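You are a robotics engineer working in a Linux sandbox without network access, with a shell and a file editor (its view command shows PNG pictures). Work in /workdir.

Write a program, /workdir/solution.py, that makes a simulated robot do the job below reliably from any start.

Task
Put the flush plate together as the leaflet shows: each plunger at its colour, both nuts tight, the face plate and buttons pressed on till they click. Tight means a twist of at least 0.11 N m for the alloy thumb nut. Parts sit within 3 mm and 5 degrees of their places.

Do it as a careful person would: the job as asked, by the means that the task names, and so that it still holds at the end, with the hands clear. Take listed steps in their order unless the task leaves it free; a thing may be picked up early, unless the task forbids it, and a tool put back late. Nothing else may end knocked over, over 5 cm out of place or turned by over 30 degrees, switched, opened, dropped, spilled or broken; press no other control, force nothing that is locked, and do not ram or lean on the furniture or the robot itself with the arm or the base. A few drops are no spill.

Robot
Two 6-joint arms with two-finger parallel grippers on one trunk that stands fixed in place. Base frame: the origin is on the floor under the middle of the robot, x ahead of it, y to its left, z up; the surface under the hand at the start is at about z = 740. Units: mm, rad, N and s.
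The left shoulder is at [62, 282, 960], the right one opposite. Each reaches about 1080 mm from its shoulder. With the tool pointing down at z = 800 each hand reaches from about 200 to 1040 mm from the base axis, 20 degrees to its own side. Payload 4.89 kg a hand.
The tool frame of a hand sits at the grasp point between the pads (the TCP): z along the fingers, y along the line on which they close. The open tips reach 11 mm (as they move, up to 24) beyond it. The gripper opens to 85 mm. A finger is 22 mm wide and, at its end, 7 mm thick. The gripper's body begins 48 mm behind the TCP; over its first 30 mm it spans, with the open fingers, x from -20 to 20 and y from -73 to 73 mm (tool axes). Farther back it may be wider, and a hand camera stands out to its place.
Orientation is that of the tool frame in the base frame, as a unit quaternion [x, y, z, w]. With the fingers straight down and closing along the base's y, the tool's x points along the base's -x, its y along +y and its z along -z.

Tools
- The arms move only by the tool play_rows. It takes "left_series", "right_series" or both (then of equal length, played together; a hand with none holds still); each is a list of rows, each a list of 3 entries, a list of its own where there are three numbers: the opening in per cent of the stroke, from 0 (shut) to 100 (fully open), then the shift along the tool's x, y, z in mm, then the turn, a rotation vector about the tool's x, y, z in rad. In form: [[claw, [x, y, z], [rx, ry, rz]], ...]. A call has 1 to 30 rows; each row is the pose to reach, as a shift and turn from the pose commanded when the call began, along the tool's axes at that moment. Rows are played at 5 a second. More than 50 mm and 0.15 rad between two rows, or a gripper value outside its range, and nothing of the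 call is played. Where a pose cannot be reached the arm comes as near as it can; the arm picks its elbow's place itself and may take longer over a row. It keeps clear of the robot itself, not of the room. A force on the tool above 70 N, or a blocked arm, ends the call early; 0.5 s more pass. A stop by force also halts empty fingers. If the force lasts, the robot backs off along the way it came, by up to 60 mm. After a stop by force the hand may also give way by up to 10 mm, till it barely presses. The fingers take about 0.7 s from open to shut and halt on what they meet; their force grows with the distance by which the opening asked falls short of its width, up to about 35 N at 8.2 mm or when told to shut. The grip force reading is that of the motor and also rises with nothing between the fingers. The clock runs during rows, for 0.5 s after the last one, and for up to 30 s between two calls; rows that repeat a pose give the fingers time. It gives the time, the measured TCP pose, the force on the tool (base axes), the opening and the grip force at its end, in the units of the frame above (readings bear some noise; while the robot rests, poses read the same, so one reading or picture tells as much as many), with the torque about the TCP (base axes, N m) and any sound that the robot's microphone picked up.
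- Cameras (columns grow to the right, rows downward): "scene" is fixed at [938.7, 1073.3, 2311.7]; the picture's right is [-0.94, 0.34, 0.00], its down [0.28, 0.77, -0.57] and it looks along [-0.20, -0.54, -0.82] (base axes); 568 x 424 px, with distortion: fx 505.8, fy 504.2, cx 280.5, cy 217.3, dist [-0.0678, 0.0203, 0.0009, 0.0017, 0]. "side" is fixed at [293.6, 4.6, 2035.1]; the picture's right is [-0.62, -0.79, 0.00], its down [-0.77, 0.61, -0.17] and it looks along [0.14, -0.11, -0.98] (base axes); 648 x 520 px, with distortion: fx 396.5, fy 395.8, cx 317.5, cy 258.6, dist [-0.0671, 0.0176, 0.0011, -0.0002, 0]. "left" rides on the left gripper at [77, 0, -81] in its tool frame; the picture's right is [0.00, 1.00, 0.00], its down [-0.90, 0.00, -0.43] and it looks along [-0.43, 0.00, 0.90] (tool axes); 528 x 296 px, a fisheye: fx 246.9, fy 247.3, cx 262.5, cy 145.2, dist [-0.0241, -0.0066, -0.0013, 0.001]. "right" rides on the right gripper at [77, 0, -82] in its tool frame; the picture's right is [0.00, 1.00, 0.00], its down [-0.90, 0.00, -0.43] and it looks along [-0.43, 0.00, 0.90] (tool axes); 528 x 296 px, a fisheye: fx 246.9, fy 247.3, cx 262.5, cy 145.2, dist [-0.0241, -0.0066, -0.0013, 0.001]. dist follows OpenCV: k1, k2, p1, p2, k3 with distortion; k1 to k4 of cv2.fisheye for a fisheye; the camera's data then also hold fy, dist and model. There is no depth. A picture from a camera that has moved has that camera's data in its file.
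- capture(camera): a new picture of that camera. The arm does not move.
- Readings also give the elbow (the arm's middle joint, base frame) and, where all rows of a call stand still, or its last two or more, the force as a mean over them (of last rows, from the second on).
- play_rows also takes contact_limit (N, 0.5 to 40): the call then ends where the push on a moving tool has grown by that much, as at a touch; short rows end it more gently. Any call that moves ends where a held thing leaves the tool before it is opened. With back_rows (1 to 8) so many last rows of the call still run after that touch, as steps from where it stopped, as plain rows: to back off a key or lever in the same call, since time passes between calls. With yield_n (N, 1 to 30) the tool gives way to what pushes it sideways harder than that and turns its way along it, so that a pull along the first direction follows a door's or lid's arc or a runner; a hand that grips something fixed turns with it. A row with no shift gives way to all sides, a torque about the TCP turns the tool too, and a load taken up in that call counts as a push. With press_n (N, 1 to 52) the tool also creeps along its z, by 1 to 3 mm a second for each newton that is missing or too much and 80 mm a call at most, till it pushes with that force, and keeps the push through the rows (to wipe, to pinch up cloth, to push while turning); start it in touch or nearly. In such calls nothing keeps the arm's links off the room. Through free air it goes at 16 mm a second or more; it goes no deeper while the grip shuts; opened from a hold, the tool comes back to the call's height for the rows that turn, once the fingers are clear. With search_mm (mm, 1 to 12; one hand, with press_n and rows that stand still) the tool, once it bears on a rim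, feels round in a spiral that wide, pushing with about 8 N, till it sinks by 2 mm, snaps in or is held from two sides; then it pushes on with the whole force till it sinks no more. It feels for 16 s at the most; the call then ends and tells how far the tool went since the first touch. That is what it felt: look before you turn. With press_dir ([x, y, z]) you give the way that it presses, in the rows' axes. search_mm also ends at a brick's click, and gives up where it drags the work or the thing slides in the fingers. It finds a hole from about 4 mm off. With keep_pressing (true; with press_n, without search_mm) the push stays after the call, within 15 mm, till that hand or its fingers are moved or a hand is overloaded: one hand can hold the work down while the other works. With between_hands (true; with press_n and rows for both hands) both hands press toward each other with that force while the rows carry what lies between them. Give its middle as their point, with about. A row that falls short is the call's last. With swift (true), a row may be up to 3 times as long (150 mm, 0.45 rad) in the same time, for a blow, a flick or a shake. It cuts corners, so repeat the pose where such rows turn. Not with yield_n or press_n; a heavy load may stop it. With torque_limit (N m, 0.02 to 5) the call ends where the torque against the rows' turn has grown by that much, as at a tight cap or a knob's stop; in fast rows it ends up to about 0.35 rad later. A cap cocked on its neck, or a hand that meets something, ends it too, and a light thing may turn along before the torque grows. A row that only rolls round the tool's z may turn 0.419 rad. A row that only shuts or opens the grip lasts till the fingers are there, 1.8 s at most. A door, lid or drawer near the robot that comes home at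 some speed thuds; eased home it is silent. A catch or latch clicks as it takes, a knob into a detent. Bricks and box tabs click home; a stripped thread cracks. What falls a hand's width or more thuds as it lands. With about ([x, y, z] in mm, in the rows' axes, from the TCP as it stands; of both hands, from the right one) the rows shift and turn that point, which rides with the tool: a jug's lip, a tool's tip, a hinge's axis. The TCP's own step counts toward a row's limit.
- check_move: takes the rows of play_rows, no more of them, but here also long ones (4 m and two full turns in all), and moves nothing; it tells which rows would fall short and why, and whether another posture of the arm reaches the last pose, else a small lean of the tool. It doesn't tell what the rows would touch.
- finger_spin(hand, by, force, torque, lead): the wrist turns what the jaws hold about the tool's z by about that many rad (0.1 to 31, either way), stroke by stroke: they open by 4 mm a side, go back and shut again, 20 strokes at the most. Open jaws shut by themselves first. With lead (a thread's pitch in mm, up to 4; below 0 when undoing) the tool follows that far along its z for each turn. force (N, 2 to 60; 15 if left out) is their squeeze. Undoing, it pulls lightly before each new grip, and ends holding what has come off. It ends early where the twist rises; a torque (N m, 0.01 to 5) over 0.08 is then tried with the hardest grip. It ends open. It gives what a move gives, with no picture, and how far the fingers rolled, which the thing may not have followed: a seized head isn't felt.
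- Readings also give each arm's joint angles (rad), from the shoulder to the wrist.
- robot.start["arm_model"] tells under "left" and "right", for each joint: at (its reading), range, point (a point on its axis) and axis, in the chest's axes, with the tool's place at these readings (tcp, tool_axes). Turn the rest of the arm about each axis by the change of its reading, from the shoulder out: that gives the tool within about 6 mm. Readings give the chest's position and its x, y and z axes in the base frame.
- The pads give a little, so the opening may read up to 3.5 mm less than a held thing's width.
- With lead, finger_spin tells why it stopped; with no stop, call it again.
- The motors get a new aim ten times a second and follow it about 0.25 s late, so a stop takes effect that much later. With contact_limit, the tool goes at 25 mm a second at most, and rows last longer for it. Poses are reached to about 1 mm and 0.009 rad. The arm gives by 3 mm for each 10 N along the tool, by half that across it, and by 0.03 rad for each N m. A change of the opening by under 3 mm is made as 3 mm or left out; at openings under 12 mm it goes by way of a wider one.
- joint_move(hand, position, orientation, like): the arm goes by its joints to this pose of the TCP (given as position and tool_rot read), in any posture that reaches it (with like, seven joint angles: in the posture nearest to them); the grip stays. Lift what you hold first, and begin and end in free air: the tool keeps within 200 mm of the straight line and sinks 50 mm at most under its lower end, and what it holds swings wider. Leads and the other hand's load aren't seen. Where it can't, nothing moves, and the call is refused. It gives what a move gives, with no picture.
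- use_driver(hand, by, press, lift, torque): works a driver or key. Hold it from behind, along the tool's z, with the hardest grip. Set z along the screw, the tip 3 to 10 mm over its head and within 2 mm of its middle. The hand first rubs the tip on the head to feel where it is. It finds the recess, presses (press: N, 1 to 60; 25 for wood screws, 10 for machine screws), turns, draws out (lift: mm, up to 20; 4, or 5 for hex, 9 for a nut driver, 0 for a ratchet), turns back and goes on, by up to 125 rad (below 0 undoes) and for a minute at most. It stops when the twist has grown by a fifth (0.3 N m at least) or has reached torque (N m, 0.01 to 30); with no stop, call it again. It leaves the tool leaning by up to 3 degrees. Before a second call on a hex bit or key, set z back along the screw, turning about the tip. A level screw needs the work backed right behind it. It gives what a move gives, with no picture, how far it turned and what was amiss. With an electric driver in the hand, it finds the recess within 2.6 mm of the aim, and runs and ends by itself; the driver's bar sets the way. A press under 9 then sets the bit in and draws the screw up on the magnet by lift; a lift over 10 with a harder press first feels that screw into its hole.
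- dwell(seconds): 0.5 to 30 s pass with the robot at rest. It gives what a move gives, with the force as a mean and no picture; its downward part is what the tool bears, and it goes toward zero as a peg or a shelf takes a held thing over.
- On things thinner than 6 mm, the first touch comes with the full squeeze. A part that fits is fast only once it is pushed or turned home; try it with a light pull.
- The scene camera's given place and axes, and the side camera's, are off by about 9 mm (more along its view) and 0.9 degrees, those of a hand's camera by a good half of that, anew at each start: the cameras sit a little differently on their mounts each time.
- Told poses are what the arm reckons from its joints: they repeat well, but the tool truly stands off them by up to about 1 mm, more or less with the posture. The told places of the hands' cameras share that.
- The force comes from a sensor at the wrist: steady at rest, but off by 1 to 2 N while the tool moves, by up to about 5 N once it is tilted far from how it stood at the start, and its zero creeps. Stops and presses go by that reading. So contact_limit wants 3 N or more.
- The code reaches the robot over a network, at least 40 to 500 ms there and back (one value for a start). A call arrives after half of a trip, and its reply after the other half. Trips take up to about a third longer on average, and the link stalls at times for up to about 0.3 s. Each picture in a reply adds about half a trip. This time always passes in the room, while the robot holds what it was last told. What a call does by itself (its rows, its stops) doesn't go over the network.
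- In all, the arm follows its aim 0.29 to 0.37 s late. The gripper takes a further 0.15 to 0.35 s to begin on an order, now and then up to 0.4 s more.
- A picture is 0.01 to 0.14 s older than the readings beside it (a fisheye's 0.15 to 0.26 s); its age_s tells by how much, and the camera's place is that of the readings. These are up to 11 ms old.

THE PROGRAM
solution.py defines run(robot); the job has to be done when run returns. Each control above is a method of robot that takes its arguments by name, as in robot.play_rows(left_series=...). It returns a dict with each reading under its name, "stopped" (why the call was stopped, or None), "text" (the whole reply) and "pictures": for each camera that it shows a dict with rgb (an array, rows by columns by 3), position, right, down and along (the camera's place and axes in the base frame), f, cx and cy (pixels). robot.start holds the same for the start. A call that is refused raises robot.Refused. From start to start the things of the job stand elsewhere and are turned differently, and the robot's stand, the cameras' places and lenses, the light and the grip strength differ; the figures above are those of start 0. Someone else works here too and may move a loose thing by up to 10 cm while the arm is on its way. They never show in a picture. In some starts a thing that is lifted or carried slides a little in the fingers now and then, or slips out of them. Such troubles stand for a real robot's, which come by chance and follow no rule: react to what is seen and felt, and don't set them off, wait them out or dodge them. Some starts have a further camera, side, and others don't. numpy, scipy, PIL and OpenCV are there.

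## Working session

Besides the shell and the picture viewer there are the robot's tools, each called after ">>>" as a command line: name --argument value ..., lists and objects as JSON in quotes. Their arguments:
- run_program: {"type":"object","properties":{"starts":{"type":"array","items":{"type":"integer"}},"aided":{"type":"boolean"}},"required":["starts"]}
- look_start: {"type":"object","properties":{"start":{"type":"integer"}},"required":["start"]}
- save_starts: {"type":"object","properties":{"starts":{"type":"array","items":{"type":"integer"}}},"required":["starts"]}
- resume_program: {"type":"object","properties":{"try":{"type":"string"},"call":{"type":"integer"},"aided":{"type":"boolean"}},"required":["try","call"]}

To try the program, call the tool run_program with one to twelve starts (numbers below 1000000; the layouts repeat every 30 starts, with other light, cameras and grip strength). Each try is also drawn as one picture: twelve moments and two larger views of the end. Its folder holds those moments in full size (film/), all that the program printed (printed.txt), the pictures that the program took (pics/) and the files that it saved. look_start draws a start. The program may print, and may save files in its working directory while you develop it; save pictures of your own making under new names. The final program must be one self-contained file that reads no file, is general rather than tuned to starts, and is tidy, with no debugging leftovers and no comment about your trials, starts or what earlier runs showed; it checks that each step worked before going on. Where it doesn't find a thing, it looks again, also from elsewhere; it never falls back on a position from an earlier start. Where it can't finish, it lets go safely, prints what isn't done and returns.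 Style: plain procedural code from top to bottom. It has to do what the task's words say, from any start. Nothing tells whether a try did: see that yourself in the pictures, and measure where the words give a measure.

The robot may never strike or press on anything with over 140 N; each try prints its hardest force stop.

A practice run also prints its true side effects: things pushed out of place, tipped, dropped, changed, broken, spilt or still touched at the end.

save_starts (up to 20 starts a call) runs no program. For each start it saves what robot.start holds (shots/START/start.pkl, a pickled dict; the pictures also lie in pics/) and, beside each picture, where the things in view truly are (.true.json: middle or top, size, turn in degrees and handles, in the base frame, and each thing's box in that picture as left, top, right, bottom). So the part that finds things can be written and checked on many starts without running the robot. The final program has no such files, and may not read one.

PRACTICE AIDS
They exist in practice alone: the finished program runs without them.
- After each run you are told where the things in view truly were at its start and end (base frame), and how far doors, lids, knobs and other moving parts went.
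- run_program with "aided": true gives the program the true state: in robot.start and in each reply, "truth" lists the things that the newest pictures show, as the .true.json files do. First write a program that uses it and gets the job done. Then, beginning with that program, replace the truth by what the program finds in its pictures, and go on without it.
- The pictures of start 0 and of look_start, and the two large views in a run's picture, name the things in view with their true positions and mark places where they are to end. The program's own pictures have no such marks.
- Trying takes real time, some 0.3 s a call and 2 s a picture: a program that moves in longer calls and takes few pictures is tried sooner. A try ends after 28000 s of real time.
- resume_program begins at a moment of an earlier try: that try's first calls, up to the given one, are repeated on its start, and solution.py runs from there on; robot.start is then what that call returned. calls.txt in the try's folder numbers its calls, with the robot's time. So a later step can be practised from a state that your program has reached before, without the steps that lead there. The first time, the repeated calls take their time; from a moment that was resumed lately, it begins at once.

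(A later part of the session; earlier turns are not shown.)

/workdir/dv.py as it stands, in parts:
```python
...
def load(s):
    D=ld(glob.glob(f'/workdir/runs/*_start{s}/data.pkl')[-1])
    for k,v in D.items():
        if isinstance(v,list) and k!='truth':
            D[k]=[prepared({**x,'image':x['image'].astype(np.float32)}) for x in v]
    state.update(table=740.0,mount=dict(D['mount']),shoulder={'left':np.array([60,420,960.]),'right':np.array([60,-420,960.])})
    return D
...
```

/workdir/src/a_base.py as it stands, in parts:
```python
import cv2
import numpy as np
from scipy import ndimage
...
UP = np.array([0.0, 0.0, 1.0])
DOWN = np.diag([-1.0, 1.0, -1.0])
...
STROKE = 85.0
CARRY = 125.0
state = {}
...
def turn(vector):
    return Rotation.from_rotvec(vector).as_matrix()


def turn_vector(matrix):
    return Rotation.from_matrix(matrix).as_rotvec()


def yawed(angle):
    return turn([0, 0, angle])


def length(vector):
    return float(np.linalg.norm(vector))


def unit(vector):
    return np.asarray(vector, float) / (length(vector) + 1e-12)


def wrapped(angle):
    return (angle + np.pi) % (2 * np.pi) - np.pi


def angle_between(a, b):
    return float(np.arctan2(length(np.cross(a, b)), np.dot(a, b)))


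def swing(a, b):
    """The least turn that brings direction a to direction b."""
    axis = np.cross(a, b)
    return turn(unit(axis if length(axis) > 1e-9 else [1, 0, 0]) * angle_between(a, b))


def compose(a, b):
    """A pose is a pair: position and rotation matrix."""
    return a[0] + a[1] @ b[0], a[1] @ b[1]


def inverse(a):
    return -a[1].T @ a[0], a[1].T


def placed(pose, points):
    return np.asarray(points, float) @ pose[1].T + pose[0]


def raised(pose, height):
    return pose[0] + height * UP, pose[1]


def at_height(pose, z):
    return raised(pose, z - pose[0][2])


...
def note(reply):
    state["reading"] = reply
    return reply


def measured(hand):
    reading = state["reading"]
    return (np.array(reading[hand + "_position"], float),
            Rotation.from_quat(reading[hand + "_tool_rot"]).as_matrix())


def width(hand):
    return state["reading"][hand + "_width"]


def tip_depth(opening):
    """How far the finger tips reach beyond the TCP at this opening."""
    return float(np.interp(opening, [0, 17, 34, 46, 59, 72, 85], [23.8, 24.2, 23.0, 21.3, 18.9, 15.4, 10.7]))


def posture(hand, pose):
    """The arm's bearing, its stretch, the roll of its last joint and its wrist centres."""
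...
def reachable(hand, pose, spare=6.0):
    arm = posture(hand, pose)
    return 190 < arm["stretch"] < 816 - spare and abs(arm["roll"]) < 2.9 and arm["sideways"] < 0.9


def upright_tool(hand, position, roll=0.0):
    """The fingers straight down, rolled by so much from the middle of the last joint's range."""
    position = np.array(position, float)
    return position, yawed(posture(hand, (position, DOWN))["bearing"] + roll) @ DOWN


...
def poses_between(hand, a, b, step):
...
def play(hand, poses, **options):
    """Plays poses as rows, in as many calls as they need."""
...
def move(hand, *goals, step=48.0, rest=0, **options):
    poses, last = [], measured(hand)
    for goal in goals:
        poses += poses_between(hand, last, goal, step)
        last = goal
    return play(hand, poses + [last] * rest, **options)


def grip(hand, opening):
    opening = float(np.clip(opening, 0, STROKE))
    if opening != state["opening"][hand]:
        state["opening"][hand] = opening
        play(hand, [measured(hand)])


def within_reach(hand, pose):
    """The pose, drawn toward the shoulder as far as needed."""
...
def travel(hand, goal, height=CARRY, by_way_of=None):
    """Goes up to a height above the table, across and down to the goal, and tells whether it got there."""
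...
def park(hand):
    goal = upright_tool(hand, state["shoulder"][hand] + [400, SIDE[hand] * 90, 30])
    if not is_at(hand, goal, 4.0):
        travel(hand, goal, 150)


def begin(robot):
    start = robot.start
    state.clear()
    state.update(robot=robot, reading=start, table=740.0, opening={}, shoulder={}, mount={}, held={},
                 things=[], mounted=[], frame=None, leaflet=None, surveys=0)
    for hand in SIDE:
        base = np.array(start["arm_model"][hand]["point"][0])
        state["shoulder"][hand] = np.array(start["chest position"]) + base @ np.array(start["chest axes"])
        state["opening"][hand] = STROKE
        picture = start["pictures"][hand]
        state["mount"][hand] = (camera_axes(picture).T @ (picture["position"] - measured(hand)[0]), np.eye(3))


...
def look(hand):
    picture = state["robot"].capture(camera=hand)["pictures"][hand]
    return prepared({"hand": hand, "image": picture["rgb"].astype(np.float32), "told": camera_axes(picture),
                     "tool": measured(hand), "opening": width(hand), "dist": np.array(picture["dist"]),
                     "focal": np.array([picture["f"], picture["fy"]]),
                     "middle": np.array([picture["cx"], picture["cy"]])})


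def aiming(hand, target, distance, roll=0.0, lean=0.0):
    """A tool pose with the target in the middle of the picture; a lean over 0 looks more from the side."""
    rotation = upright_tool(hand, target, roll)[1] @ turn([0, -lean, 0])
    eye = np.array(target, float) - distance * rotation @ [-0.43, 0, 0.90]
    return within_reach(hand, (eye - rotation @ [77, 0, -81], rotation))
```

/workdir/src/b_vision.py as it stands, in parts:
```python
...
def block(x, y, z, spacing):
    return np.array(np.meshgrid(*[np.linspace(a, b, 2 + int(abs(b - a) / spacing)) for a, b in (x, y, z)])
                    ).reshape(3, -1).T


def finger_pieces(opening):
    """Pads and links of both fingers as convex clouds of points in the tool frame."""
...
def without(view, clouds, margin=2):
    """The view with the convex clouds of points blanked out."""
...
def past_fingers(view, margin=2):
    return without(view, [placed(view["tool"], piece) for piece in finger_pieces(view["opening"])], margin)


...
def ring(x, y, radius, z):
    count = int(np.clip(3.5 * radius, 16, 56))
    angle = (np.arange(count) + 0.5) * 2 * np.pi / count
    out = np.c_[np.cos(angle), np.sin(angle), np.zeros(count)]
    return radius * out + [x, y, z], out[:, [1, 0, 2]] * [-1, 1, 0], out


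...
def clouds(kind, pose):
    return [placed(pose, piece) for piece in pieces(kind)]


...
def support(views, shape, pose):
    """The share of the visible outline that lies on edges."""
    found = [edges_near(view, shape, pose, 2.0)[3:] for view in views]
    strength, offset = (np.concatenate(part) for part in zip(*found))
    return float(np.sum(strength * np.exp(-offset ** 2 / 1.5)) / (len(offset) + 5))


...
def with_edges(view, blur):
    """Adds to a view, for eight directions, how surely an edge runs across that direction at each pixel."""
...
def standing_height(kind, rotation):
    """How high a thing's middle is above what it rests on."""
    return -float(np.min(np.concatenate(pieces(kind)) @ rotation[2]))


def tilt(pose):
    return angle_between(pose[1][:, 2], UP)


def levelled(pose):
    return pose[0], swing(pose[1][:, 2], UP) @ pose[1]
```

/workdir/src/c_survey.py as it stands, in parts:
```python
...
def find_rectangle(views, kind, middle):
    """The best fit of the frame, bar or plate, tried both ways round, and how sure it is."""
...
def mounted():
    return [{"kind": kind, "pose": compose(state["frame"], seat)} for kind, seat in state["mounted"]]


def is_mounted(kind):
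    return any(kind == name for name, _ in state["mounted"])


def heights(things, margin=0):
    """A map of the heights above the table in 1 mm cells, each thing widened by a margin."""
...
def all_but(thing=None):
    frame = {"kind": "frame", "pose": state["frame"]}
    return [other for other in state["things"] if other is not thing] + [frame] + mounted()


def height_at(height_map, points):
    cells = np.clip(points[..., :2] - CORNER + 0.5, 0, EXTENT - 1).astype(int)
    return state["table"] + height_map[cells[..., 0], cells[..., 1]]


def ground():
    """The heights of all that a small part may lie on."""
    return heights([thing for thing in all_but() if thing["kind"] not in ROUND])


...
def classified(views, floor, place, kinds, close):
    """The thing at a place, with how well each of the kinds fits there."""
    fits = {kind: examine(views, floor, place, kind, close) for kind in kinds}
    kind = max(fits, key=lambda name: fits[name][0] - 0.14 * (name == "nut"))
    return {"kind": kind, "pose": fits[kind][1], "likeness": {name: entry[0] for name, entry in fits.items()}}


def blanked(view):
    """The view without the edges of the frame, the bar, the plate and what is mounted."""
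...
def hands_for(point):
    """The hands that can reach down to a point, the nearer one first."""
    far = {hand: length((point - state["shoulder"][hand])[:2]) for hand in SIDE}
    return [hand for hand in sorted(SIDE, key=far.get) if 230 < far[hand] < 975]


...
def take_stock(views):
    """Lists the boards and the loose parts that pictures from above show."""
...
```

```bash
cd /workdir && cat > src/d_plan.py <<'E'


# ---------------------------------------------------------------- planning grasps
# For each part: its width between the pads, the openings to take it and to let it go, where the finger tips go
# along its axis, where the pads may touch it, and the tilts at which it may be set down, with a price for each.
# From a small tilt it falls upright; a large one is a stop on the way.

def side(low, high):
    return np.outer(np.linspace(low, high, int(high - low)), UP)


STEM = {"width": 14.0, "take": 40, "leave": 26, "tips": 4.0, "touch": side(3, 23), "rests": {0: 0, 1.17: 1.5}}
KNOB = {"tips": 2.5, "touch": side(-9, 9), "rests": {0: 0, 0.2: 0.5, 0.42: 1.5}}
GRIPS = {
    "spring": {"width": 26.4, "take": 45, "leave": 38, "tips": -3.0, "touch": side(-12, 12),
               "rests": {0: 0, 0.17: 0.5, 0.35: 1.5}},
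    "blue plunger": STEM,
    "green plunger": STEM,
    "nut": {"width": 19.6, "take": 35, "leave": 30, "tips": -3.0, "touch": side(-5.5, 5.5),
            "rests": {0: 0, 0.25: 0.3, 0.5: 0.9, np.pi / 2: 1.5}},
    "large button": {"width": 58.0, "take": 74, "leave": 68, **KNOB},
    "small button": {"width": 41.6, "take": 58, "leave": 52, **KNOB},
    "bar": {"width": 32.0, "take": 50, "leave": 44, "tips": -2.2},
    "plate": {"width": 37.6, "take": 60, "leave": 46, "tips": -3.5},
}
BY_THE_ENDS = {"spring": {"width": 26.0, "take": 44, "leave": 38, "touch": ring(0, 0, 12, 0)[0][::2], "rests": {}},
               "nut": {"width": 11.0, "take": 28, "leave": 22, "touch": ring(0, 0, 7, 0)[0], "rests": {}}}
MOST_LEAN = 0.97


def hand_points(grasp):
    """Points on the hand, and where its pads sweep, as it takes a part; in the tool frame."""
    tip = tip_depth(grasp["width"])
    pad = block((-11, 11), (grasp["width"] / 2, grasp["take"] / 2 + 7.5), (tip - 15, tip), 5.5)
    return np.concatenate([pad, pad * [1, -1, 1], np.concatenate(finger_pieces(grasp["take"])[2:])[::13],
                           block((-60, 40), (-40, 40), (-110, -66), 30), block((66, 100), (-17, 17), (-112, -74), 40)])


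def room(height_map, cloud):
    """The least gap between a cloud of points and what is under it."""
    return np.min(cloud[..., 2] - height_at(height_map, cloud), axis=-1)


def crowding(height_map, cloud):
    return np.mean(cloud[..., 2] < height_at(height_map, cloud) + 1, axis=-1)


def arm_fits(hand, pose, height_map, spare=1.0):
    wrists = posture(hand, pose)["wrists"][:, None] + block((-50, 50), (-50, 50), (-62, -62), 50)
    return reachable(hand, pose, spare) and room(height_map, wrists.reshape(-1, 3)) > 20


def straight_grasps(hand, thing):
    """Grasps along an upright part's axis, the cheapest first."""
    kind, pose = thing["kind"], thing["pose"]
    grasp, points = GRIPS[kind], hand_points(GRIPS[kind])
    tight, loose = (heights(all_but(thing), margin) for margin in (1, 6))
    headings = {"bar": [0, np.pi], "plate": [-np.pi / 2, np.pi / 2]}.get(kind, np.arange(24) * np.pi / 12)
    shifts = {"bar": [0, -12, 12, -24, 24], "plate": [3.9]}.get(kind, [0])
    outward = unit(np.cross(pose[0] - state["shoulder"][hand], UP))
    found = []
    for heading, shift, lean, lift in product(headings, shifts, [0] if kind in ROUND else [0, 0.06, 0.12], [0, 1, 2]):
        rotation = turn(lean * outward) @ pose[1] @ yawed(heading) @ DOWN
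        tips = placed(pose, [shift, 0, grasp["tips"] + lift + 15 * lean])
        tool = tips - tip_depth(grasp["width"]) * rotation[:, 2], rotation
        cloud = placed(tool, points)
        if room(tight, cloud) > 0.8 and arm_fits(hand, tool, loose):
            price = (30 * lean + lift + abs(shift) / 25 + 20 * crowding(loose, cloud)
                     + 0.3 * abs(posture(hand, tool)["roll"]))
            found.append({"price": price, "tool": tool, "grasp": grasp, "attitude": levelled(pose)[1]})
    return sorted(found, key=lambda plan: plan["price"])


def pad_cover(grasp, middles, attitude):
    """How many millimetres of a part lie on the pads, for places of its middle in the tool frame."""
    def inside(offsets):
        points = middles[:, None] + offsets
        return np.minimum(11 - np.abs(points[..., 0]), 18 - np.abs(points[..., 2] - tip_depth(grasp["width"]) + 18))

    covered = np.clip(inside(grasp["touch"] @ attitude.T) / 3.5, 0, 1).sum(axis=1)
    collar = np.outer(np.linspace(-14, 14, 15), np.cross(attitude[:, 2], [0, 1, 0]))
    return covered * (inside(collar).max(axis=1) < -3) if grasp is STEM else covered


def leaning_grasps(hand, thing):
    """Grasps of a round part however it lies, each with the attitude to set it down in, the cheapest first."""
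    kind, (middle, attitude) = thing["kind"], thing["pose"]
    tight, loose = (heights(all_but(thing), margin) for margin in (1, 6))
    axis = attitude[:, 2]
    ways = [(GRIPS[kind], way * unit(np.cross(UP, axis))) for way in (1, -1)]
    if abs(axis[2]) > 0.998:
        ways = [(GRIPS[kind], yawed(k * np.pi / 6)[:, 1]) for k in range(12)]
    if abs(axis[2]) < 0.2 and kind in BY_THE_ENDS:
        ways += [(BY_THE_ENDS[kind], way * unit(axis * [1, 1, 0])) for way in (1, -1)]
    found = []
    for grasp, closing in ways:
        points, tip = hand_points(grasp), tip_depth(grasp["width"])
        places = block((-24, 24), (0, 0), (tip - 16, tip + 20), 1.5)[::2]
        now = np.arctan2(np.cross(UP, axis) @ closing, axis[2])
        changes = {0: 3.0, **{wrapped(way * rest - now): price for rest, price in grasp["rests"].items()
                              for way in (1, -1) if rest == 0 or rest < abs(now) - 0.15}}
        for lean in np.linspace(-MOST_LEAN, MOST_LEAN, 23 if len(ways) < 5 or axis[2] < 0 else 3):
            rotation = turn(lean * closing) @ np.c_[np.cross(UP, closing), closing, -UP]
            covered = pad_cover(grasp, places, rotation.T @ attitude)
            middles, covered = places[covered > 2.5], covered[covered > 2.5]
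            around = points - middles[:, None]
            cloud = middle + around @ rotation.T
            prices = (8 / covered + 0.01 * np.abs(middles[:, 0]) + price_of_gap(room(tight, cloud) + 0.4)
                      + 8 * crowding(loose, cloud))
            for change, price in changes.items():
                if abs(lean + change) <= MOST_LEAN and len(middles):
                    righting = turn(change * closing)
                    gap = standing_height(kind, righting @ attitude) + np.min(around @ (righting @ rotation)[2], axis=1)
                    total = prices + price_of_gap(gap) + price + lean ** 2 + (lean + change) ** 2
                    tool = middle - rotation @ middles[total.argmin()], rotation
                    if np.isfinite(total.min()) and arm_fits(hand, tool, loose):
                        found.append({"price": total.min(), "tool": tool, "grasp": grasp,
                                      "attitude": righting @ attitude})
    return sorted(found, key=lambda plan: plan["price"])


def price_of_gap(gap):
    return np.where(gap > 1.2, 0.3 * np.maximum(3.5 - gap, 0), np.inf)


def free_place(hand, attitude):
    """A tool pose that sets the held part down in an attitude on a level, free spot in its usual hand's reach."""
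    held = state["held"]
    kind, points, usual = held["kind"], hand_points(held["grasp"]), state["hand for"][held["kind"]]
    others = heights(all_but())
    highest, lowest = (spread(others, np.ones((57, 57), np.uint8)) for spread in (cv2.dilate, cv2.erode))
    loose = cv2.dilate(others, np.ones((21, 21), np.uint8))
    spots = block((450, 780), (-480, 480), (0, 0), 15)[::2]
    for spot in sorted(spots, key=lambda spot: length((spot - measured(hand)[0])[:2])):
        level = float(height_at(highest, spot))
        found = []
        if level <= min(height_at(lowest, spot), state["table"] + 10):
            for heading in np.arange(16) * np.pi / 8:
                there = spot + (level + standing_height(kind, attitude)) * UP, yawed(heading) @ attitude
                under, tool = np.concatenate(clouds(kind, there)), compose(there, inverse(held["pose"]))
                if (np.all(height_at(highest, under) == height_at(lowest, under))
                        and room(loose, placed(tool, points)) > -1 and arm_fits(hand, tool, loose, 30)
                        and reachable(usual, upright_tool(usual, spot + (level + 100) * UP), 20)):
                    arm = posture(hand, tool)
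                    found.append((abs(abs(arm["roll"]) - 0.8) + arm["sideways"] - arm["wrists"][:, 2].min() / 50, tool))
        if found:
            return min(found, key=lambda entry: entry[0])[1]
    return held["taken at"]
E
cat > src/e_moves.py <<'E'


# ---------------------------------------------------------------- looking about

def take_over(hand):
    """Gets the other hand out of the way."""
    for other in SIDE:
        if other != hand:
            park(other)


def views_from_above(hand):
    """Four pictures of the hand's half of the table, from other places at each survey."""
    take_over(hand)
    state["opening"][hand] = STROKE
    rotation = DOWN @ turn([0, 0.26, 0])
    shift = [(0, 0, 0), (-40, 30, -30), (30, -30, -20)][state["surveys"] % 3]
    views = []
    for x, y in ((480, 460), (750, 460), (750, 170), (480, 170)):
        camera = np.array([x, SIDE[hand] * y, state["table"] + 390]) + shift
        travel(hand, within_reach(hand, (camera - rotation @ [77, 0, -81], rotation)), 260)
        views.append(past_fingers(look(hand)))
    return views


def calibrate(hand):
    """Finds how the hand's camera truly sits, from pictures of the frame taken all round it."""
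    take_over(hand)
    views = []
    for distance, roll, lean in ((190, -1.9, 0), (260, -1, -0.3), (190, 0, 0.35), (170, 0, -0.3), (190, 1, 0.35),
                                 (190, 1.9, 0)):
        travel(hand, aiming(hand, state["frame"][0] + 10 * UP, distance, roll, lean), 100)
        views.append(look(hand))
    views = [views[k] for k in (2, 3, 1, 4, 0, 5)]
    told, chance, found = state["mount"][hand], np.random.default_rng(0), []
    while len(found) < 10 and all(entry[0] < 0.64 for entry in found):
        stray = chance.normal(0, 4, (2, 3)) * bool(found)
        state["mount"][hand], pose = (told[0] + stray[0], told[1]), (state["frame"][0] + stray[1], state["frame"][1])
        for count, reaches in ((2, (16, 12, 9, 6)), (4, (12, 9, 6, 4)), (6, (9, 6, 4, 3)), (6, (2, 1.5, 1.5))):
            used = [past_fingers(view, int(reaches[0] / 2 + 1)) for view in views[:count]]
            pose = fit(used, SHAPES["frame"], at_height(pose, state["table"]), [8, 8, 0.3, 0, 0, 0.04], reaches, True)
        found.append((support(used, SHAPES["frame"], pose), at_height(pose, state["table"]), state["mount"][hand]))
    sure, pose, mount = max(found, key=lambda entry: entry[0])
    if sure > 0.5:
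        state["frame"] = pose
    state["mount"][hand] = mount if sure > 0.5 else told
    return sure > 0.5


def past_mounted(view):
    """The view without the fingers, the held part and the mounted parts that hide the frame or the plate."""
    things = [thing for thing in mounted() if thing["kind"] in BUTTONS or not is_mounted("plate")]
    hidden = [cloud for thing in things for cloud in clouds(thing["kind"], thing["pose"])]
    if state["held"]:
        hidden += clouds(state["held"]["kind"], compose(view["tool"], state["held"]["pose"]))
    return without(past_fingers(view), hidden)


def fix_frame(views, reaches=(4, 3, 2, 1.5, 1.5)):
    """Corrects where the frame stands, by its own edges or by the plate on it; False if it isn't there."""
    kind, seat = ("plate", SEATS["plate"][0]) if is_mounted("plate") else ("frame", (np.zeros(3), np.eye(3)))
    views = [past_mounted(view) for view in views]
    pose = fit(views, SHAPES[kind], compose(state["frame"], seat), [3, 3, 0, 0, 0, 0.03], reaches)
    seen = support(views, SHAPES[kind], pose) > 0.45
    if seen:
        state["frame"] = compose(pose, inverse(seat))
    return seen


def find_frame(views):
    """Finds the frame anew, or the plate on it, if the views don't show it where it was."""
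    if state["frame"] is None or not fix_frame(views):
        kind, z = ("plate", SEATS["plate"][0][0][2]) if is_mounted("plate") else ("frame", 0)
        pose = find_rectangle(views, kind, z)
        state["frame"] = pose and at_height(pose, state["table"]) or state["frame"]
    return state["frame"] is not None


def survey():
    state["surveys"] += 1
    views = [view for hand in SIDE for view in views_from_above(hand)]
    find_frame(views)
    take_stock(views)


def close_views(hand, middle, height, rolls):
    """Pictures of a place with the hand right over it, rolled in turn, so that the camera goes round it."""
    take_over(hand)
    state["opening"][hand] = STROKE
    others = heights(all_but())
    for radius, above in ((75, 25), (110, -55)):
        around = middle + block((-radius, radius), (-radius, radius), (0, 0), 5)
        height = max(height, height_at(others, around).max() - state["table"] + above)
    views = []
    for roll in rolls[::1 if posture(hand, measured(hand))["roll"] < 0 else -1]:
        pose = within_reach(hand, upright_tool(hand, [*middle[:2], state["table"] + height], roll))
        travel(hand, pose, height if views else 100)
        views.append(look(hand))
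    return views


def hand_at(thing):
    """The hand that usually takes this kind of part, or the other one if only that gets there."""
    usual = state["hand for"].get(thing["kind"])
    near = hands_for(thing["pose"][0])
    return usual if usual in near or not near else near[0]


def inspect(thing, wanted):
    """Looks at a thing from near by, and corrects what it is and how it lies."""
    hand, middle = hand_at({**thing, "kind": wanted}), thing["pose"][0]
    if wanted in ROUND:
        views = [blanked(past_fingers(view)) for view in close_views(hand, middle, 82, [-1.9, 0, 1.9])]
        views = [with_edges(view, 2.0 if wanted in BUTTONS else 1.2) for view in views]
        for board in state["things"]:
            if board["kind"] == "board":
                board["pose"] = fit(views, SHAPES["board"], board["pose"], [1, 1, 0, 0, 0, 0.005])
        kinds = next((group for group in (SMALL, BUTTONS) if wanted in group), [wanted])
        thing.update(classified(views, ground(), middle[:2], kinds, True))
    else:
        views = [past_fingers(view) for view in close_views(hand, middle, 130, [-1.5, 0, 1.5])]
        poses = [fit(views, SHAPES[wanted], raised(thing["pose"], lift), [4, 4, 4, 0.05, 0.05, 0.03],
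                     (8, 5, 3, 2, 1.5, 1.5)) for lift in (-3, 0, 3)]
        sure, pose = max(((support(views, SHAPES[wanted], pose), pose) for pose in poses), key=lambda entry: entry[0])
        thing.update(pose=levelled(pose) if tilt(pose) < 0.02 else pose, likeness={wanted: sure - 0.15})


def locate(kind):
    """A loose part of this kind, seen from near by; the table is surveyed anew as long as there is none."""
    def promise(thing):
        return 3 * thing["likeness"][kind] - 2 * max(thing["likeness"].values())

    for misses in range(1, 5):
        for thing in sorted((thing for thing in state["things"] if kind in thing["likeness"]), key=promise)[::-1][:6]:
            inspect(thing, kind)
            if max(thing["likeness"].values()) < 0.35:
                state["things"] = [other for other in state["things"] if other is not thing]
                misses -= 1
            elif thing["kind"] == kind:
                return thing
            if not misses:
                break
        survey()
    return None


# ---------------------------------------------------------------- picking up and setting down

def lower(hand, goal, beyond, limit=4.0, step=2.0):
    """Goes straight down to a little beyond the goal, or till it touches; tells how far above the goal it ended."""
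    start = at_height(goal, measured(hand)[0][2] - step)
    play(hand, [start] + poses_between(hand, start, raised(goal, -beyond), step), contact_limit=limit)
    return measured(hand)[0][2] - goal[0][2]


def rise(hand, height, step=12.0):
    move(hand, within_reach(hand, raised(measured(hand), height)), step=step)


def holding(hand):
    """Whether the part is still between the fingers."""
    if state["held"] and abs(width(hand) - state["held"]["grasp"]["width"]) > 4:
        state["held"] = None
        state["stale"] = True
    return bool(state["held"])


def pick(hand, thing, plan):
    """Takes a part as planned, after a last look that it is still there."""
    kind, tool, grasp = thing["kind"], plan["tool"], plan["grasp"]
    top = np.concatenate(clouds(kind, thing["pose"]))[:, 2].max()
    state["opening"][hand] = grasp["take"]
    above = max(top + 10 - placed(tool, hand_points(grasp))[:, 2].min(), 10)
    if not travel(hand, within_reach(hand, raised(tool, above)), 100):
        return False
    view = past_fingers(look(hand))
    seen = fit([view], SHAPES[kind], thing["pose"], [0.7, 0.7, 0.3, 0, 0, 0.005])
    if support([view], SHAPES[kind], seen) < 0.28 or length(seen[0] - thing["pose"][0]) > 2.5:
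        return False
    if lower(hand, tool, 0, step=3.0) < 3:
        held = compose(inverse(measured(hand)), thing["pose"])
        grip(hand, 0)
        if abs(width(hand) - grasp["width"]) < 2.5:
            state["held"] = {"kind": kind, "grasp": grasp, "pose": squared(kind, held), "taken at": measured(hand)}
            thing.update(kind="holder", pose=levelled(thing["pose"]), likeness={})
            if grasp is not STEM:
                state["things"] = [other for other in state["things"] if other is not thing]
            rise(hand, 30)
            return holding(hand)
        grip(hand, grasp["take"])
    rise(hand, above)
    return False


def squared(kind, held):
    """A part's pose in the tool frame once the pads have centred and aligned it; a round one's y is the tool's."""
    position, rotation = held
    if kind in ROUND and abs(rotation[1, 2]) < 0.5:
        axis = unit(rotation[:, 2] * [1, 0, 1])
        rotation = np.c_[np.cross([0, 1, 0], axis), [0, 1, 0], axis]
    across = rotation[:, np.abs(rotation[1]).argmax()]
    rotation = swing(across, [0, np.sign(across[1]), 0]) @ rotation
    return position * [1, 0, 1] - 3.9 * (kind == "plate") * rotation[:, 0], rotation


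def let_go(hand, opening):
    grip(hand, opening)
    state["held"] = None
    rise(hand, 35)


def carry(hand, goal):
    """Carries the held part to a pose; a long one is first drawn back, clear of the leaflet, and then turned."""
    here = measured(hand)[0]
    long = state["held"]["kind"] not in ROUND and here[0] > goal[0][0] + 20
    arrived = travel(hand, goal, CARRY, [goal[0][0], here[1]] if long else None)
    return holding(hand) and arrived


def set_down(hand, attitude=None):
    """Sets the held part down on a free spot: in the given attitude, or as it hangs."""
    held = state["held"]
    attitude = measured(hand)[1] @ held["pose"][1] if attitude is None else attitude
    tool = free_place(hand, attitude)
    carry(hand, within_reach(hand, raised(tool, 18)))
    if holding(hand):
        lower(hand, tool, 6, limit=3.0)
        pose = compose(measured(hand), held["pose"])
        state["things"].append({"kind": held["kind"], "pose": pose, "likeness": {held["kind"]: 1.0}})
        let_go(hand, held["grasp"]["take"])
E
cat > src/f_job.py <<'E'


# ---------------------------------------------------------------- putting the parts on the frame
# Seats are poses in the frame's axes. For each kind: how far above its seat it is held ready, how far above
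# its seat it comes to rest before it is pressed or screwed home, and how much that height may be off.

def seat_at(x, z):
    return np.array([x, 0.0, z]), np.eye(3)


SEATS = {"spring": [seat_at(-45, 17), seat_at(45, 17)],
         "blue plunger": [seat_at(-45, 33)], "green plunger": [seat_at(45, 33)],
         "bar": [seat_at(0, 39)], "nut": [seat_at(-92, 48.5), seat_at(92, 48.5)], "plate": [seat_at(0, 53)],
         "large button": [seat_at(-45, 58)], "small button": [seat_at(45, 58)]}
APPROACH = {"spring": (28, 0, 3.5), "blue plunger": (24, 0, 3.5), "green plunger": (24, 0, 3.5), "bar": (28, 0, 3.5),
            "nut": (18, 4.5, 2.0), "plate": (17, 1.3, 2.8), "large button": (19, 1, 3.0), "small button": (19, 1, 3.0)}
NUDGES = [(0, 0), (0, 0)] + [(radius * np.cos(k * 2.4), radius * np.sin(k * 2.4))
                             for k, radius in enumerate(np.linspace(0.9, 2.4, 10))]


def seating_tool(hand, kind, seat, held):
    """The tool pose that brings a held part to its seat with the least roll, if the hand gets there."""
    ways = [compose(state["frame"], (seat[0], yawed(way))) for way in ([0] if kind == "plate" else [0, np.pi])]
    tools = [compose(way, inverse(held)) for way in ways]
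    tools = [tool for tool in tools if reachable(hand, raised(tool, APPROACH[kind][0]), 1)]
    return min(tools, key=lambda tool: abs(posture(hand, tool)["roll"]), default=None)


def sits_well(view):
    """Checks in a picture how the part sits in the fingers: False if it has slid too far to go on."""
    held = state["held"]
    kind, views = held["kind"], [past_fingers(view)]
    expected = compose(view["tool"], held["pose"])
    if kind in ROUND:
        seen = fit(views, SHAPES[kind], expected, [1.5, 0.2, 0.7, 0, 0.03, 0], (4, 3, 2, 1.5))
        return support(views, SHAPES[kind], seen) > 0.2 and length(seen[0] - expected[0]) < 2.0
    seen = fit(views, SHAPES[kind], expected, [2, 2, 1, 0.02, 0.02, 0.01], (8, 5, 3, 2, 1.5, 1.5))
    if support(views, SHAPES[kind], seen) < 0.4:
        return False
    held["pose"] = compose(inverse(view["tool"]), seen)
    return True


def insert(hand, seat):
    """Lowers the held part onto its seat, feeling for the right depth; True if it rests there."""
    kind = state["held"]["kind"]
    ready, rest, leeway = APPROACH[kind]
    for attempt, nudge in enumerate(NUDGES):
        tool = seating_tool(hand, kind, seat, state["held"]["pose"])
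        if tool is None or not attempt and not carry(hand, raised(tool, ready)):
            return False
        if attempt:
            move(hand, raised(tool, ready), step=8, rest=1)
        view = look(hand)
        if not holding(hand) or not sits_well(view):
            return False
        if kind != "plate" and not fix_frame([view]):
            state["stale"] = True
            return False
        tool = seating_tool(hand, kind, (seat[0] + [*nudge, 0], seat[1]), state["held"]["pose"]) or tool
        gap = lower(hand, raised(tool, rest), leeway + 1.5)
        if abs(gap) < leeway:
            return holding(hand)
    rise(hand, ready)
    return False


def touch_top(hand, seat, top, force):
    """Presses shut finger tips on a seated part with a force; tells how much higher its top is than it should be."""
    point = placed(state["frame"], seat[0] + (top + tip_depth(0)) * UP)
    tool = point, levelled((point, measured(hand)[1] @ DOWN))[1] @ DOWN
    move(hand, raised(tool, 20))
    grip(hand, 0)
    gap = lower(hand, tool, 4 + force / 1.5, limit=force)
    rise(hand, 22)
    return gap


def press_home(hand, kind, seat):
    """Presses the plate or a button till it has clicked."""
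    for force in (30, 40) if kind == "plate" else (18, 30):
        gap = touch_top(hand, seat, 6 if kind == "plate" else 10, force)
        if state["clicked"]:
            return abs(gap) < 3
    return False


def tighten(hand, seat):
    """Spins a nut down till the twist has risen, and feels that it is all the way down."""
    for _ in range(6):
        reply = note(state["robot"].finger_spin(hand=hand, by=31, force=20, torque=0.16, lead=0.8))
        state["opening"][hand], state["held"] = width(hand), None
        if "stopped:" in reply["text"]:
            break
        position, rotation = measured(hand)
        move(hand, (np.array([*placed(state["frame"], seat[0])[:2], position[2]]), rotation))
    rise(hand, 25)
    return "torque asked for" in reply["text"] and abs(touch_top(hand, seat, 5.5, 4)) < 2.2


def look_at_frame(hand, tool=None):
    """Measures the frame with this hand's camera, from the given tool pose as well."""
    views = close_views(hand, state["frame"][0], 110, [-1.5, 1.5])
    if tool:
        travel(hand, raised(tool, 25), 100)
        views.append(look(hand))
    return fix_frame(views, (8, 5, 3, 2, 1.5, 1.5))


def mount(kind, seat):
    """Puts one part on the frame, righting it on the table first if need be."""
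    hand = state["hand for"][kind]
    for _ in range(12):
        if state["stale"]:
            survey()
            state["stale"] = False
        if not frame_in_reach(state["frame"], 3):
            draw_frame_closer()
        if kind == "plate" and not look_at_frame(hand):
            state["stale"] = True
            continue
        thing = locate(kind)
        if thing is None:
            return False
        taker = hand_at(thing)
        upright = kind not in ROUND or tilt(thing["pose"]) < 0.01
        plans = straight_grasps(taker, thing) if upright else []
        direct = [plan for plan in plans if taker == hand and seating_tool(
            hand, kind, seat, squared(kind, compose(inverse(plan["tool"]), thing["pose"])))]
        plans = direct or plans or (leaning_grasps(taker, thing) if kind in ROUND else [])
        if not plans or not pick(taker, thing, plans[0]):
            continue
        state["clicked"] = False
        if not direct:
            set_down(taker, plans[0]["attitude"])
        elif not insert(hand, seat):
            if holding(hand):
                set_down(hand)
        elif fasten(hand, kind, seat):
            state["mounted"].append((kind, seat))
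            return True
        else:
            return False
    return False


def fasten(hand, kind, seat):
    if kind == "nut":
        return tighten(hand, seat)
    let_go(hand, GRIPS[kind]["leave"])
    return kind not in ("plate", *BUTTONS) or press_home(hand, kind, seat)


def frame_in_reach(frame, spare):
    """Whether each part's hand gets over its seats, with the frame standing so."""
    return all(posture(hand, upright_tool(hand, placed(frame, seat[0] + 48 * UP)))["stretch"] < 816 - spare
               for kind, hand in state["hand for"].items() if not is_mounted(kind) for seat in SEATS[kind])


def draw_frame_closer():
    """Slides the frame by a sleeve, along a free way, as little as it takes to bring its seats in reach."""
    frame = state["frame"]
    others, base = heights(state["things"], 4), placed(frame, block((-116, 116), (-77, 77), (0, 0), 6)[::2])
    shifts = sorted(block((-150, 0), (-150, 150), (0, 0), 6)[::2], key=length)
    shift = next((shift for shift in shifts if frame_in_reach((frame[0] + shift, frame[1]), 12) and all(
        height_at(others, base + share * shift).max() <= state["table"] for share in (0.25, 0.5, 0.75, 1))), None)
    if shift is None or state["mounted"]:
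        return
    grasps = [(hand, compose(frame, (np.array([x, 0, 9 + tip_depth(19)]), yawed(way) @ DOWN)))
              for hand in SIDE for x in (-45, 45) for way in (0, np.pi)]
    grasps = [(hand, tool) for hand, tool in grasps if reachable(hand, raised(tool, 30))]
    if grasps:
        hand, tool = max(grasps, key=lambda entry: entry[1][0] @ unit(shift) - abs(posture(*entry)["roll"]))
        take_over(hand)
        state["opening"][hand] = 38
        if travel(hand, raised(tool, 25)) and lower(hand, tool, 0, step=3.0) < 3:
            grip(hand, 0)
            move(hand, (measured(hand)[0] + shift, measured(hand)[1]), step=6)
            state["frame"] = frame[0] + (measured(hand)[0] - tool[0]) * [1, 1, 0], frame[1]
        let_go(hand, 38)
        state["stale"] = not look_at_frame(hand)


def get_bearings():
    """Surveys the table, calibrates both cameras on the frame and shares the parts out between the hands."""
    for state["surveys"] in range(3):
        state["frame"] = None
        views = [view for hand in SIDE for view in views_from_above(hand)]
        if find_frame(views) and all(calibrate(hand) for hand in list(SIDE)[::-1]):
            take_stock(views)
            plates = [thing["pose"][0] for thing in state["things"] if thing["kind"] == "plate"]
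            inner, outer = ("right", "left") if plates and plates[0][1] > state["frame"][0][1] else ("left", "right")
            state["hand for"] = {kind: outer if kind in ("plate", *BUTTONS) else inner for kind in SEATS}
            return True
    return False


def run(robot):
    begin(robot)
    steps = [(kind, seat) for kind, seats in SEATS.items() for seat in seats]
    try:
        if get_bearings():
            while steps and mount(*steps[0]):
                steps.pop(0)
    except robot.Refused as refusal:
        print("The robot refused a move:", refusal)
    for hand in SIDE:
        park(hand)
    if steps:
        print("Not done:", ", ".join(kind for kind, _ in steps))
E
python3 - <<'E'
s=open('/workdir/src/a_base.py').read()
s=s.replace("import cv2\n","from itertools import product\n\nimport cv2\n",1)
s=s.replace('''    state["reading"] = reply
''','''    state["reading"] = reply
    state["clicked"] |= any(line.startswith("heard") and ("snap" in line or "click" in line)
                            for line in reply["text"].splitlines())
''')
s=s.replace("mount={}, held={},\n                 things=[], mounted=[], frame=None, leaflet=None, surveys=0)","mount={}, held=None,\n                 things=[], mounted=[], frame=None, leaflet=None, surveys=0, stale=False, clicked=False)")
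open('/workdir/src/a_base.py','w').write(s)
E
grep -n "heard" runs/011_start28/calls.txt | head -3; head -5 runs/011_start28/calls.txt | cut -c1-250; python3 - <<'E'
import pickle
d=pickle.load(open('/workdir/runs/011_start28/small_pressed.pkl','rb'))
print(d['r'].keys()); print(d['r']['text'][:600]); print({k:(v if k!='rgb' else None) for k,v in d['pic'].items()})
E
```

```text
1 1.9 s play_rows
2 3.0 s play_rows
3 4.4 s play_rows
4 6.5 s play_rows
5 6.8 s capture
dict_keys(['stopped', 'text', 'taken', 'truth'])
taken
{'position': array([646.6, -22.9, 910. ]), 'right': array([0.342 , 0.9397, 0.0029]), 'down': array([ 0.846 , -0.3092,  0.4345]), 'along': array([ 0.4091, -0.1462, -0.9007]), 'f': 246.9, 'cx': 262.5, 'cy': 145.2, 'fy': 247.3, 'dist': array([-0.0241, -0.0066, -0.0013,  0.001 ]), 'model': 'fisheye', 'age_s': 0.226, 'rgb': None}
```

```bash
cd /workdir && cat > devhooks.py <<'E'


# ================================================================ development logging
import pickle, sys, time, traceback, copy
np.set_printoptions(precision=1, suppress=True, linewidth=200)
DEV = {"truth": [], "n": 0, "depth": 0, "log": None, "calls": 0, "notes": []}
def LOG(*a):
    DEV["log"].write(f"{state['reading']['clock']:7.1f} c{DEV['calls']:<4}" + "  " * DEV["depth"] + " ".join(str(x) for x in a) + "\n"); DEV["log"].flush()
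def kind_of(name):
    for k, n in (('spring','spring'),('blue','blue plunger'),('green','green plunger'),('nut','nut'),('large','large button'),('small','small button'),('bar','bar'),('face','plate'),('board','board'),('frame','frame')):
        if k in name: return n
def near_truth(kind, p):
    T = [t for t in DEV["truth"] if kind_of(t["name"]) == kind]
    if not T: return ""
    t = min(T, key=lambda t: length(p - t["centre"]))
    return f"[est-true {np.round(p - t['centre'], 1)} tilt {t['tilt']} yaw {t['yaw']:.0f}]"
def P(pose):
    return f"{np.round(pose[0],1)} tilt {np.degrees(tilt(pose)):.1f} yaw {np.degrees(np.arctan2(pose[1][1,0],pose[1][0,0])):.1f}"
def TH(t): return f"{t['kind']} {P(t['pose'])} { {k: round(v, 2) for k, v in t['likeness'].items()} } {near_truth(t['kind'], t['pose'][0])}"
class Spy:
    def __init__(s, r): s.r = r; s.start = r.start; s.Refused = r.Refused
    def __getattr__(s, name):
        def call(**kw):
            reply = getattr(s.r, name)(**kw); DEV["calls"] += 1
            if reply.get("truth"): DEV["truth"] = reply["truth"]
            extra = [l for l in reply["text"].split("\n") if not l.startswith(("left_", "right_", "chest", "clock", "left joints", "right joints", "taken"))]
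            if extra: LOG("~", name, [e[:110] for e in extra], {k: v for k, v in kw.items() if "series" not in k})
            return reply
        return call
def hook(name, before=None, after=None, keep=False):
    f = globals()[name]
    def g(*a, **k):
        if keep:
            pickle.dump({x: y for x, y in state.items() if x not in ("robot", "reading")}, open(f"state{DEV['calls']:04d}.pkl", "wb"))
        m = before(*a, **k) if before else None
        if before: LOG(">", name, m); DEV["depth"] += 1
        t0 = time.process_time()
        try: r = f(*a, **k)
        finally:
            if before: DEV["depth"] -= 1
        if after:
            m = after(r, *a, **k)
            if m is not None: LOG("<", name, m, f"cpu {time.process_time() - t0:.0f}" if time.process_time() - t0 > 5 else "")
        return r
    globals()[name] = g
_look = look
def look(hand):
    v = _look(hand); DEV["n"] += 1
    who = sys._getframe(1).f_code.co_name
    DEV["view"] = f"v{DEV['calls']:04d}_{who}.pkl"
    pickle.dump({"view": {**{k: x for k, x in v.items() if k not in ("clear", "image")}, "png": cv2.imencode(".jpg", v["image"].astype(np.uint8), [1, 98, cv2.IMWRITE_JPEG_SAMPLING_FACTOR, cv2.IMWRITE_JPEG_SAMPLING_FACTOR_444])[1]},
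                 "truth": DEV["truth"], "state": {k: state.get(k) for k in ("mount", "frame", "held", "mounted", "things", "leaflet")}}, open(DEV["view"], "wb"))
    return v
_support = support
def support(*a):
    DEV["support"] = _support(*a); return DEV["support"]
_fit = fit
def fit(views, shape, pose, *a, **k):
    r = _fit(views, shape, pose, *a, **k); DEV["fit"] = (pose, r); return r
def FIT():
    d = compose(inverse(DEV["fit"][0]), DEV["fit"][1])
    return f"support {DEV['support']:.2f} shift {np.round(d[0], 2).tolist()} turn {np.round(np.degrees(turn_vector(d[1])), 2).tolist()}"
def bad(r, name):
    if not r: DEV["notes"].append(name)
    return r
def frame_text():
    f = state["frame"]; return f"{P(f)} {near_truth('frame', f[0] + 27 * UP)}"
def stock(r, *a):
    for t in state["things"]: LOG("    ", TH(t))
    return f"leaflet {state['leaflet'] and np.round(state['leaflet'])}"
def lowered(r, hand, goal, *a, **k):
    d = compose(inverse(goal), measured(hand))
    return f"gap {r:.1f} off {np.round((measured(hand)[0] - goal[0])[:2], 2).tolist()} turn {np.round(np.degrees(turn_vector(d[1])), 2).tolist()} F {state['reading'][hand + '_ft_force']} w {width(hand)}"
def plan_text(r, *a):
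    return f"{len(r)} " + (f"price {r[0]['price']:.2f} lean {np.degrees(np.arcsin(r[0]['tool'][1][2,0])):.0f} rest {np.degrees(angle_between(r[0]['attitude'][:,2], UP)):.0f} width {r[0]['grasp']['width']}" if r else "")
def held_text(view):
    h = state["held"]; return near_truth(h["kind"], compose(view["tool"], h["pose"])[0])
hook("mount", lambda k, s: (k, s[0]), lambda r, *a: r, keep=True)
hook("calibrate", None, lambda r, h: f"{h} {r} support {DEV['support']:.2f} {frame_text()} mount {np.round(state['mount'][h][0], 1)} {np.round(np.degrees(turn_vector(state['mount'][h][1])), 2).tolist()}")
hook("take_stock", None, stock)
hook("survey", lambda: DEV["notes"].append("survey"), None)
hook("inspect", None, lambda r, t, w: TH(t))
hook("fix_frame", None, lambda r, *a: f"{bad(r, 'fix_frame')} {FIT()} {frame_text()}")
hook("straight_grasps", None, plan_text)
hook("leaning_grasps", None, plan_text)
hook("pick", lambda h, t, p: (h, t["kind"], DEV["calls"]), lambda r, h, t, p: f"{bad(r, 'pick')} w {width(h)} {FIT()}")
hook("lower", None, lowered)
hook("travel", None, lambda r, h, g, *a: None if r else f"FAILED {bad(r, 'travel')} {h} goal {P(g)} at {P(measured(h))}")
hook("sits_well", None, lambda r, v: f"{bad(r, 'slid')} {FIT()} {held_text(v)} {DEV['view']}")
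hook("insert", lambda h, s: "", lambda r, *a: bad(r, "insert"))
hook("set_down", lambda *a: DEV["notes"].append("set_down " + state["held"]["kind"]), lambda r, *a: "")
hook("tighten", lambda *a: "", lambda r, *a: bad(r, "tighten"))
hook("press_home", lambda *a: "", lambda r, *a: bad(r, "press"))
hook("draw_frame_closer", lambda: frame_text(), lambda r: frame_text())
_run = run
def run(robot):
    DEV["log"] = open("log.txt", "w")
    try:
        if RESUME:
            _begin, saved = begin, pickle.loads(RESUME)
            state.update(saved, robot=Spy(robot), reading=robot.start)
            steps = [(kind, seat) for kind, seats in SEATS.items() for seat in seats][len(state["mounted"]):]
            while steps and mount(*steps[0]): steps.pop(0)
            for hand in SIDE: park(hand)
        else:
            _run(Spy(robot))
    except Exception:
        print(traceback.format_exc()[-1500:])
    print("clock", state["reading"]["clock"], "calls", DEV["calls"], "pictures", DEV["n"], "mounted", len(state["mounted"]), DEV["notes"])
E
cat > build.py <<'E'
import glob,sys
s=''.join(open(f).read() for f in sorted(glob.glob('/workdir/src/[a-y]_*.py')))
mode=sys.argv[1] if len(sys.argv)>1 else 'dev'
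if mode!='final':
    s+=open('/workdir/devhooks.py').read()
    s+='RESUME = %r\n'%(open(sys.argv[2],'rb').read() if len(sys.argv)>2 and sys.argv[2].endswith('.pkl') else None)
    for f in sys.argv[2:]:
        if f.endswith('.py'): s+='\n'+open(f).read()
compile(s,'solution.py','exec'); open('/workdir/solution.py','w').write(s); print(mode,len(s.splitlines()),'lines')
E
python3 build.py && python3 -m pyflakes solution.py 2>&1 | head
```

```text
dev 1500 lines
python3.13: No module named pyflakes
```

>>> run_program --starts '[28,2,6,9]' --aided true

```text
start 28: the program ran to its end; ended at 361 s after 207 calls; force stops 0; side effects: none; picture: runs/013_start28/film.png
truly, at the start (base frame, mm): mounting frame middle [756.0, -59.0, 767.0], turned 163.0 degrees; retaining bar middle [867.0, 271.0, 753.0], turned -65.0 degrees; return spring middle [502.0, 371.0, 753.0], turned -102.0 degrees; blue plunger middle [725.0, 382.0, 772.0], turned -155.0 degrees; return spring middle [625.0, 290.0, 762.0], turned 43.0 degrees; green plunger middle [725.0, 233.0, 772.0], turned 4.0 degrees; face plate middle [793.0, -347.0, 755.0], turned -84.0 degrees; alloy thumb nut middle [658.0, 360.0, 754.0], turned -17.0 degrees; large flush button middle [556.0, -193.0, 750.0], turned 135.0 degrees; alloy thumb nut middle [616.0, 186.0, 754.0], turned -45.0 degrees; small flush button middle [640.0, -471.0, 759.0], turned 5.0 degrees; flush plate fittings board middle [744.0, -352.0, 744.0], turned -84.0 degrees; flush plate parts board middle [765.0, 300.0, 755.0], turned -91.0 degrees
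truly, at the end (base frame, mm): mounting frame middle [727.0, -50.0, 767.0], turned 163.0 degrees; retaining bar middle [867.0, 271.0, 753.0], turned -65.0 degrees; return spring middle [684.0, -37.0, 757.0], turned -134.0 degrees; blue plunger middle [770.0, -63.0, 773.0], turned 174.0 degrees; return spring middle [770.0, -62.0, 757.0], turned 27.0 degrees; green plunger middle [744.0, 333.0, 763.0], turned 14.0 degrees; face plate middle [793.0, -347.0, 755.0], turned -84.0 degrees; alloy thumb nut middle [658.0, 360.0, 754.0], turned -17.0 degrees; large flush button middle [556.0, -193.0, 750.0], turned 135.0 degrees; alloy thumb nut middle [616.0, 186.0, 754.0], turned -45.0 degrees; small flush button middle [640.0, -471.0, 759.0], turned 5.0 degrees; flush plate fittings board middle [744.0, -352.0, 744.0], turned -84.0 degrees; flush plate parts board middle [765.0, 300.0, 755.0], turned -91.0 degrees
Not done: green plunger, bar, nut, nut, plate, large button, small button
clock 360.7 calls 207 pictures 86 mounted 3 ['survey']

start 2: the program ran to its end; ended at 810 s after 261 calls; force stops 0; side effects: none; picture: runs/013_start2/film.png
truly, at the start (base frame, mm): mounting frame middle [710.0, 0.0, 767.0], turned -172.0 degrees; retaining bar middle [855.0, 420.0, 753.0], turned 58.0 degrees; return spring middle [643.0, 440.0, 762.0], turned 162.0 degrees; blue plunger middle [718.0, 427.0, 772.0], turned -23.0 degrees; return spring middle [541.0, 241.0, 753.0], turned -63.0 degrees; green plunger middle [752.0, 267.0, 772.0], turned -89.0 degrees; face plate middle [808.0, -304.0, 755.0], turned -83.0 degrees; alloy thumb nut middle [608.0, 389.0, 745.0], turned -27.0 degrees; large flush button middle [652.0, -269.0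, 759.0], turned -83.0 degrees; alloy thumb nut middle [682.0, 217.0, 754.0], turned 149.0 degrees; small flush button middle [615.0, -364.0, 759.0], turned 76.0 degrees; flush plate parts board middle [771.0, 342.0, 755.0], turned -89.0 degrees; flush plate fittings board middle [759.0, -311.0, 744.0], turned -83.0 degrees
truly, at the end (base frame, mm): mounting frame middle [710.0, 0.0, 767.0], turned -172.0 degrees; retaining bar middle [711.0, 0.0, 779.0], turned 8.0 degrees; blue plunger middle [755.0, 6.0, 773.0], turned -30.0 degrees; return spring middle [665.0, -6.0, 757.0], turned -55.0 degrees; green plunger middle [666.0, -6.0, 773.0], turned -81.0 degrees; face plate middle [710.0, 0.0, 793.0], turned -172.0 degrees; alloy thumb nut middle [801.0, 12.0, 788.0], turned 21.0 degrees; large flush button middle [755.0, 6.0, 798.0], turned -74.0 degrees; alloy thumb nut middle [619.0, -13.0, 788.0], turned 140.0 degrees; small flush button middle [666.0, -6.0, 798.0], turned 99.0 degrees; flush plate parts board middle [771.0, 342.0, 755.0], turned -89.0 degrees; flush plate fittings board middle [759.0, -311.0, 744.0], turned -83.0 degrees
clock 809.6 calls 261 pictures 78 mounted 10 ['set_down nut']

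start 6: the program ran to its end; ended at 927 s after 301 calls; force stops 0; side effects: none; picture: runs/013_start6/film.png
truly, at the start (base frame, mm): mounting frame middle [702.0, -53.0, 767.0], turned 173.0 degrees; retaining bar middle [646.0, 369.0, 753.0], turned -85.0 degrees; return spring middle [570.0, 244.0, 762.0], turned 63.0 degrees; blue plunger middle [721.0, 422.0, 772.0], turned 25.0 degrees; return spring middle [509.0, 304.0, 753.0], turned -53.0 degrees; green plunger middle [698.0, 228.0, 772.0], turned -90.0 degrees; face plate middle [740.0, -364.0, 755.0], turned -83.0 degrees; alloy thumb nut middle [537.0, 392.0, 745.0], turned -113.0 degrees; large flush button middle [554.0, -235.0, 756.0], turned -138.0 degrees; alloy thumb nut middle [584.0, 188.0, 754.0], turned 31.0 degrees; small flush button middle [568.0, -453.0, 759.0], turned 90.0 degrees; flush plate fittings board middle [691.0, -370.0, 744.0], turned -83.0 degrees; flush plate parts board middle [718.0, 303.0, 755.0], turned -90.0 degrees
truly, at the end (base frame, mm): mounting frame middle [701.0, -52.0, 767.0], turned 172.0 degrees; retaining bar middle [701.0, -51.0, 779.0], turned 172.0 degrees; return spring middle [745.0, -57.0, 757.0], turned 55.0 degrees; blue plunger middle [746.0, -58.0, 773.0], turned 1.0 degrees; return spring middle [657.0, -45.0, 757.0], turned -60.0 degrees; green plunger middle [656.0, -45.0, 773.0], turned -98.0 degrees; face plate middle [701.0, -52.0, 793.0], turned 172.0 degrees; alloy thumb nut middle [610.0, -39.0, 788.0], turned -145.0 degrees; large flush button middle [746.0, -58.0, 798.0], turned 59.0 degrees; alloy thumb nut middle [792.0, -65.0, 788.0], turned 20.0 degrees; small flush button middle [656.0,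 -45.0, 798.0], turned 97.0 degrees; flush plate fittings board middle [691.0, -370.0, 744.0], turned -83.0 degrees; flush plate parts board middle [718.0, 303.0, 755.0], turned -90.0 degrees
clock 926.5 calls 301 pictures 92 mounted 10 ['pick', 'pick', 'pick', 'set_down large button']

start 9: the program ran to its end; ended at 305 s after 171 calls; force stops 0; side effects: none; picture: runs/013_start9/film.png
truly, at the start (base frame, mm): mounting frame middle [675.0, 0.0, 767.0], turned -77.0 degrees; retaining bar middle [831.0, 287.0, 753.0], turned 81.0 degrees; return spring middle [501.0, 390.0, 753.0], turned -93.0 degrees; blue plunger middle [672.0, 506.0, 754.0], turned -155.0 degrees; return spring middle [553.0, 252.0, 753.0], turned -85.0 degrees; green plunger middle [664.0, 250.0, 772.0], turned -77.0 degrees; face plate middle [756.0, -344.0, 755.0], turned -83.0 degrees; alloy thumb nut middle [586.0, 352.0, 754.0], turned 47.0 degrees; large flush button middle [593.0, -276.0, 759.0], turned 141.0 degrees; alloy thumb nut middle [514.0, 199.0, 745.0], turned -75.0 degrees; small flush button middle [557.0, -446.0, 756.0], turned -99.0 degrees; flush plate fittings board middle [707.0, -350.0, 744.0], turned -83.0 degrees; flush plate parts board middle [718.0, 303.0, 755.0], turned -90.0 degrees
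truly, at the end (base frame, mm): mounting frame middle [676.0, 0.0, 767.0], turned -77.0 degrees; retaining bar middle [831.0, 287.0, 753.0], turned 81.0 degrees; return spring middle [686.0, -43.0, 757.0], turned 175.0 degrees; blue plunger middle [673.0, 506.0, 754.0], turned -155.0 degrees; return spring middle [665.0, 44.0, 757.0], turned -162.0 degrees; green plunger middle [664.0, 250.0, 772.0], turned -77.0 degrees; face plate middle [756.0, -344.0, 755.0], turned -83.0 degrees; alloy thumb nut middle [586.0, 352.0, 754.0], turned 47.0 degrees; large flush button middle [593.0, -276.0, 759.0], turned 141.0 degrees; alloy thumb nut middle [514.0, 199.0, 745.0], turned -75.0 degrees; small flush button middle [557.0, -446.0, 756.0], turned -99.0 degrees; flush plate fittings board middle [707.0, -350.0, 744.0], turned -83.0 degrees; flush plate parts board middle [718.0, 303.0, 755.0], turned -90.0 degrees
Not done: blue plunger, green plunger, bar, nut, nut, plate, large button, small button
clock 305.3 calls 171 pictures 71 mounted 2 ['set_down blue plunger']
```

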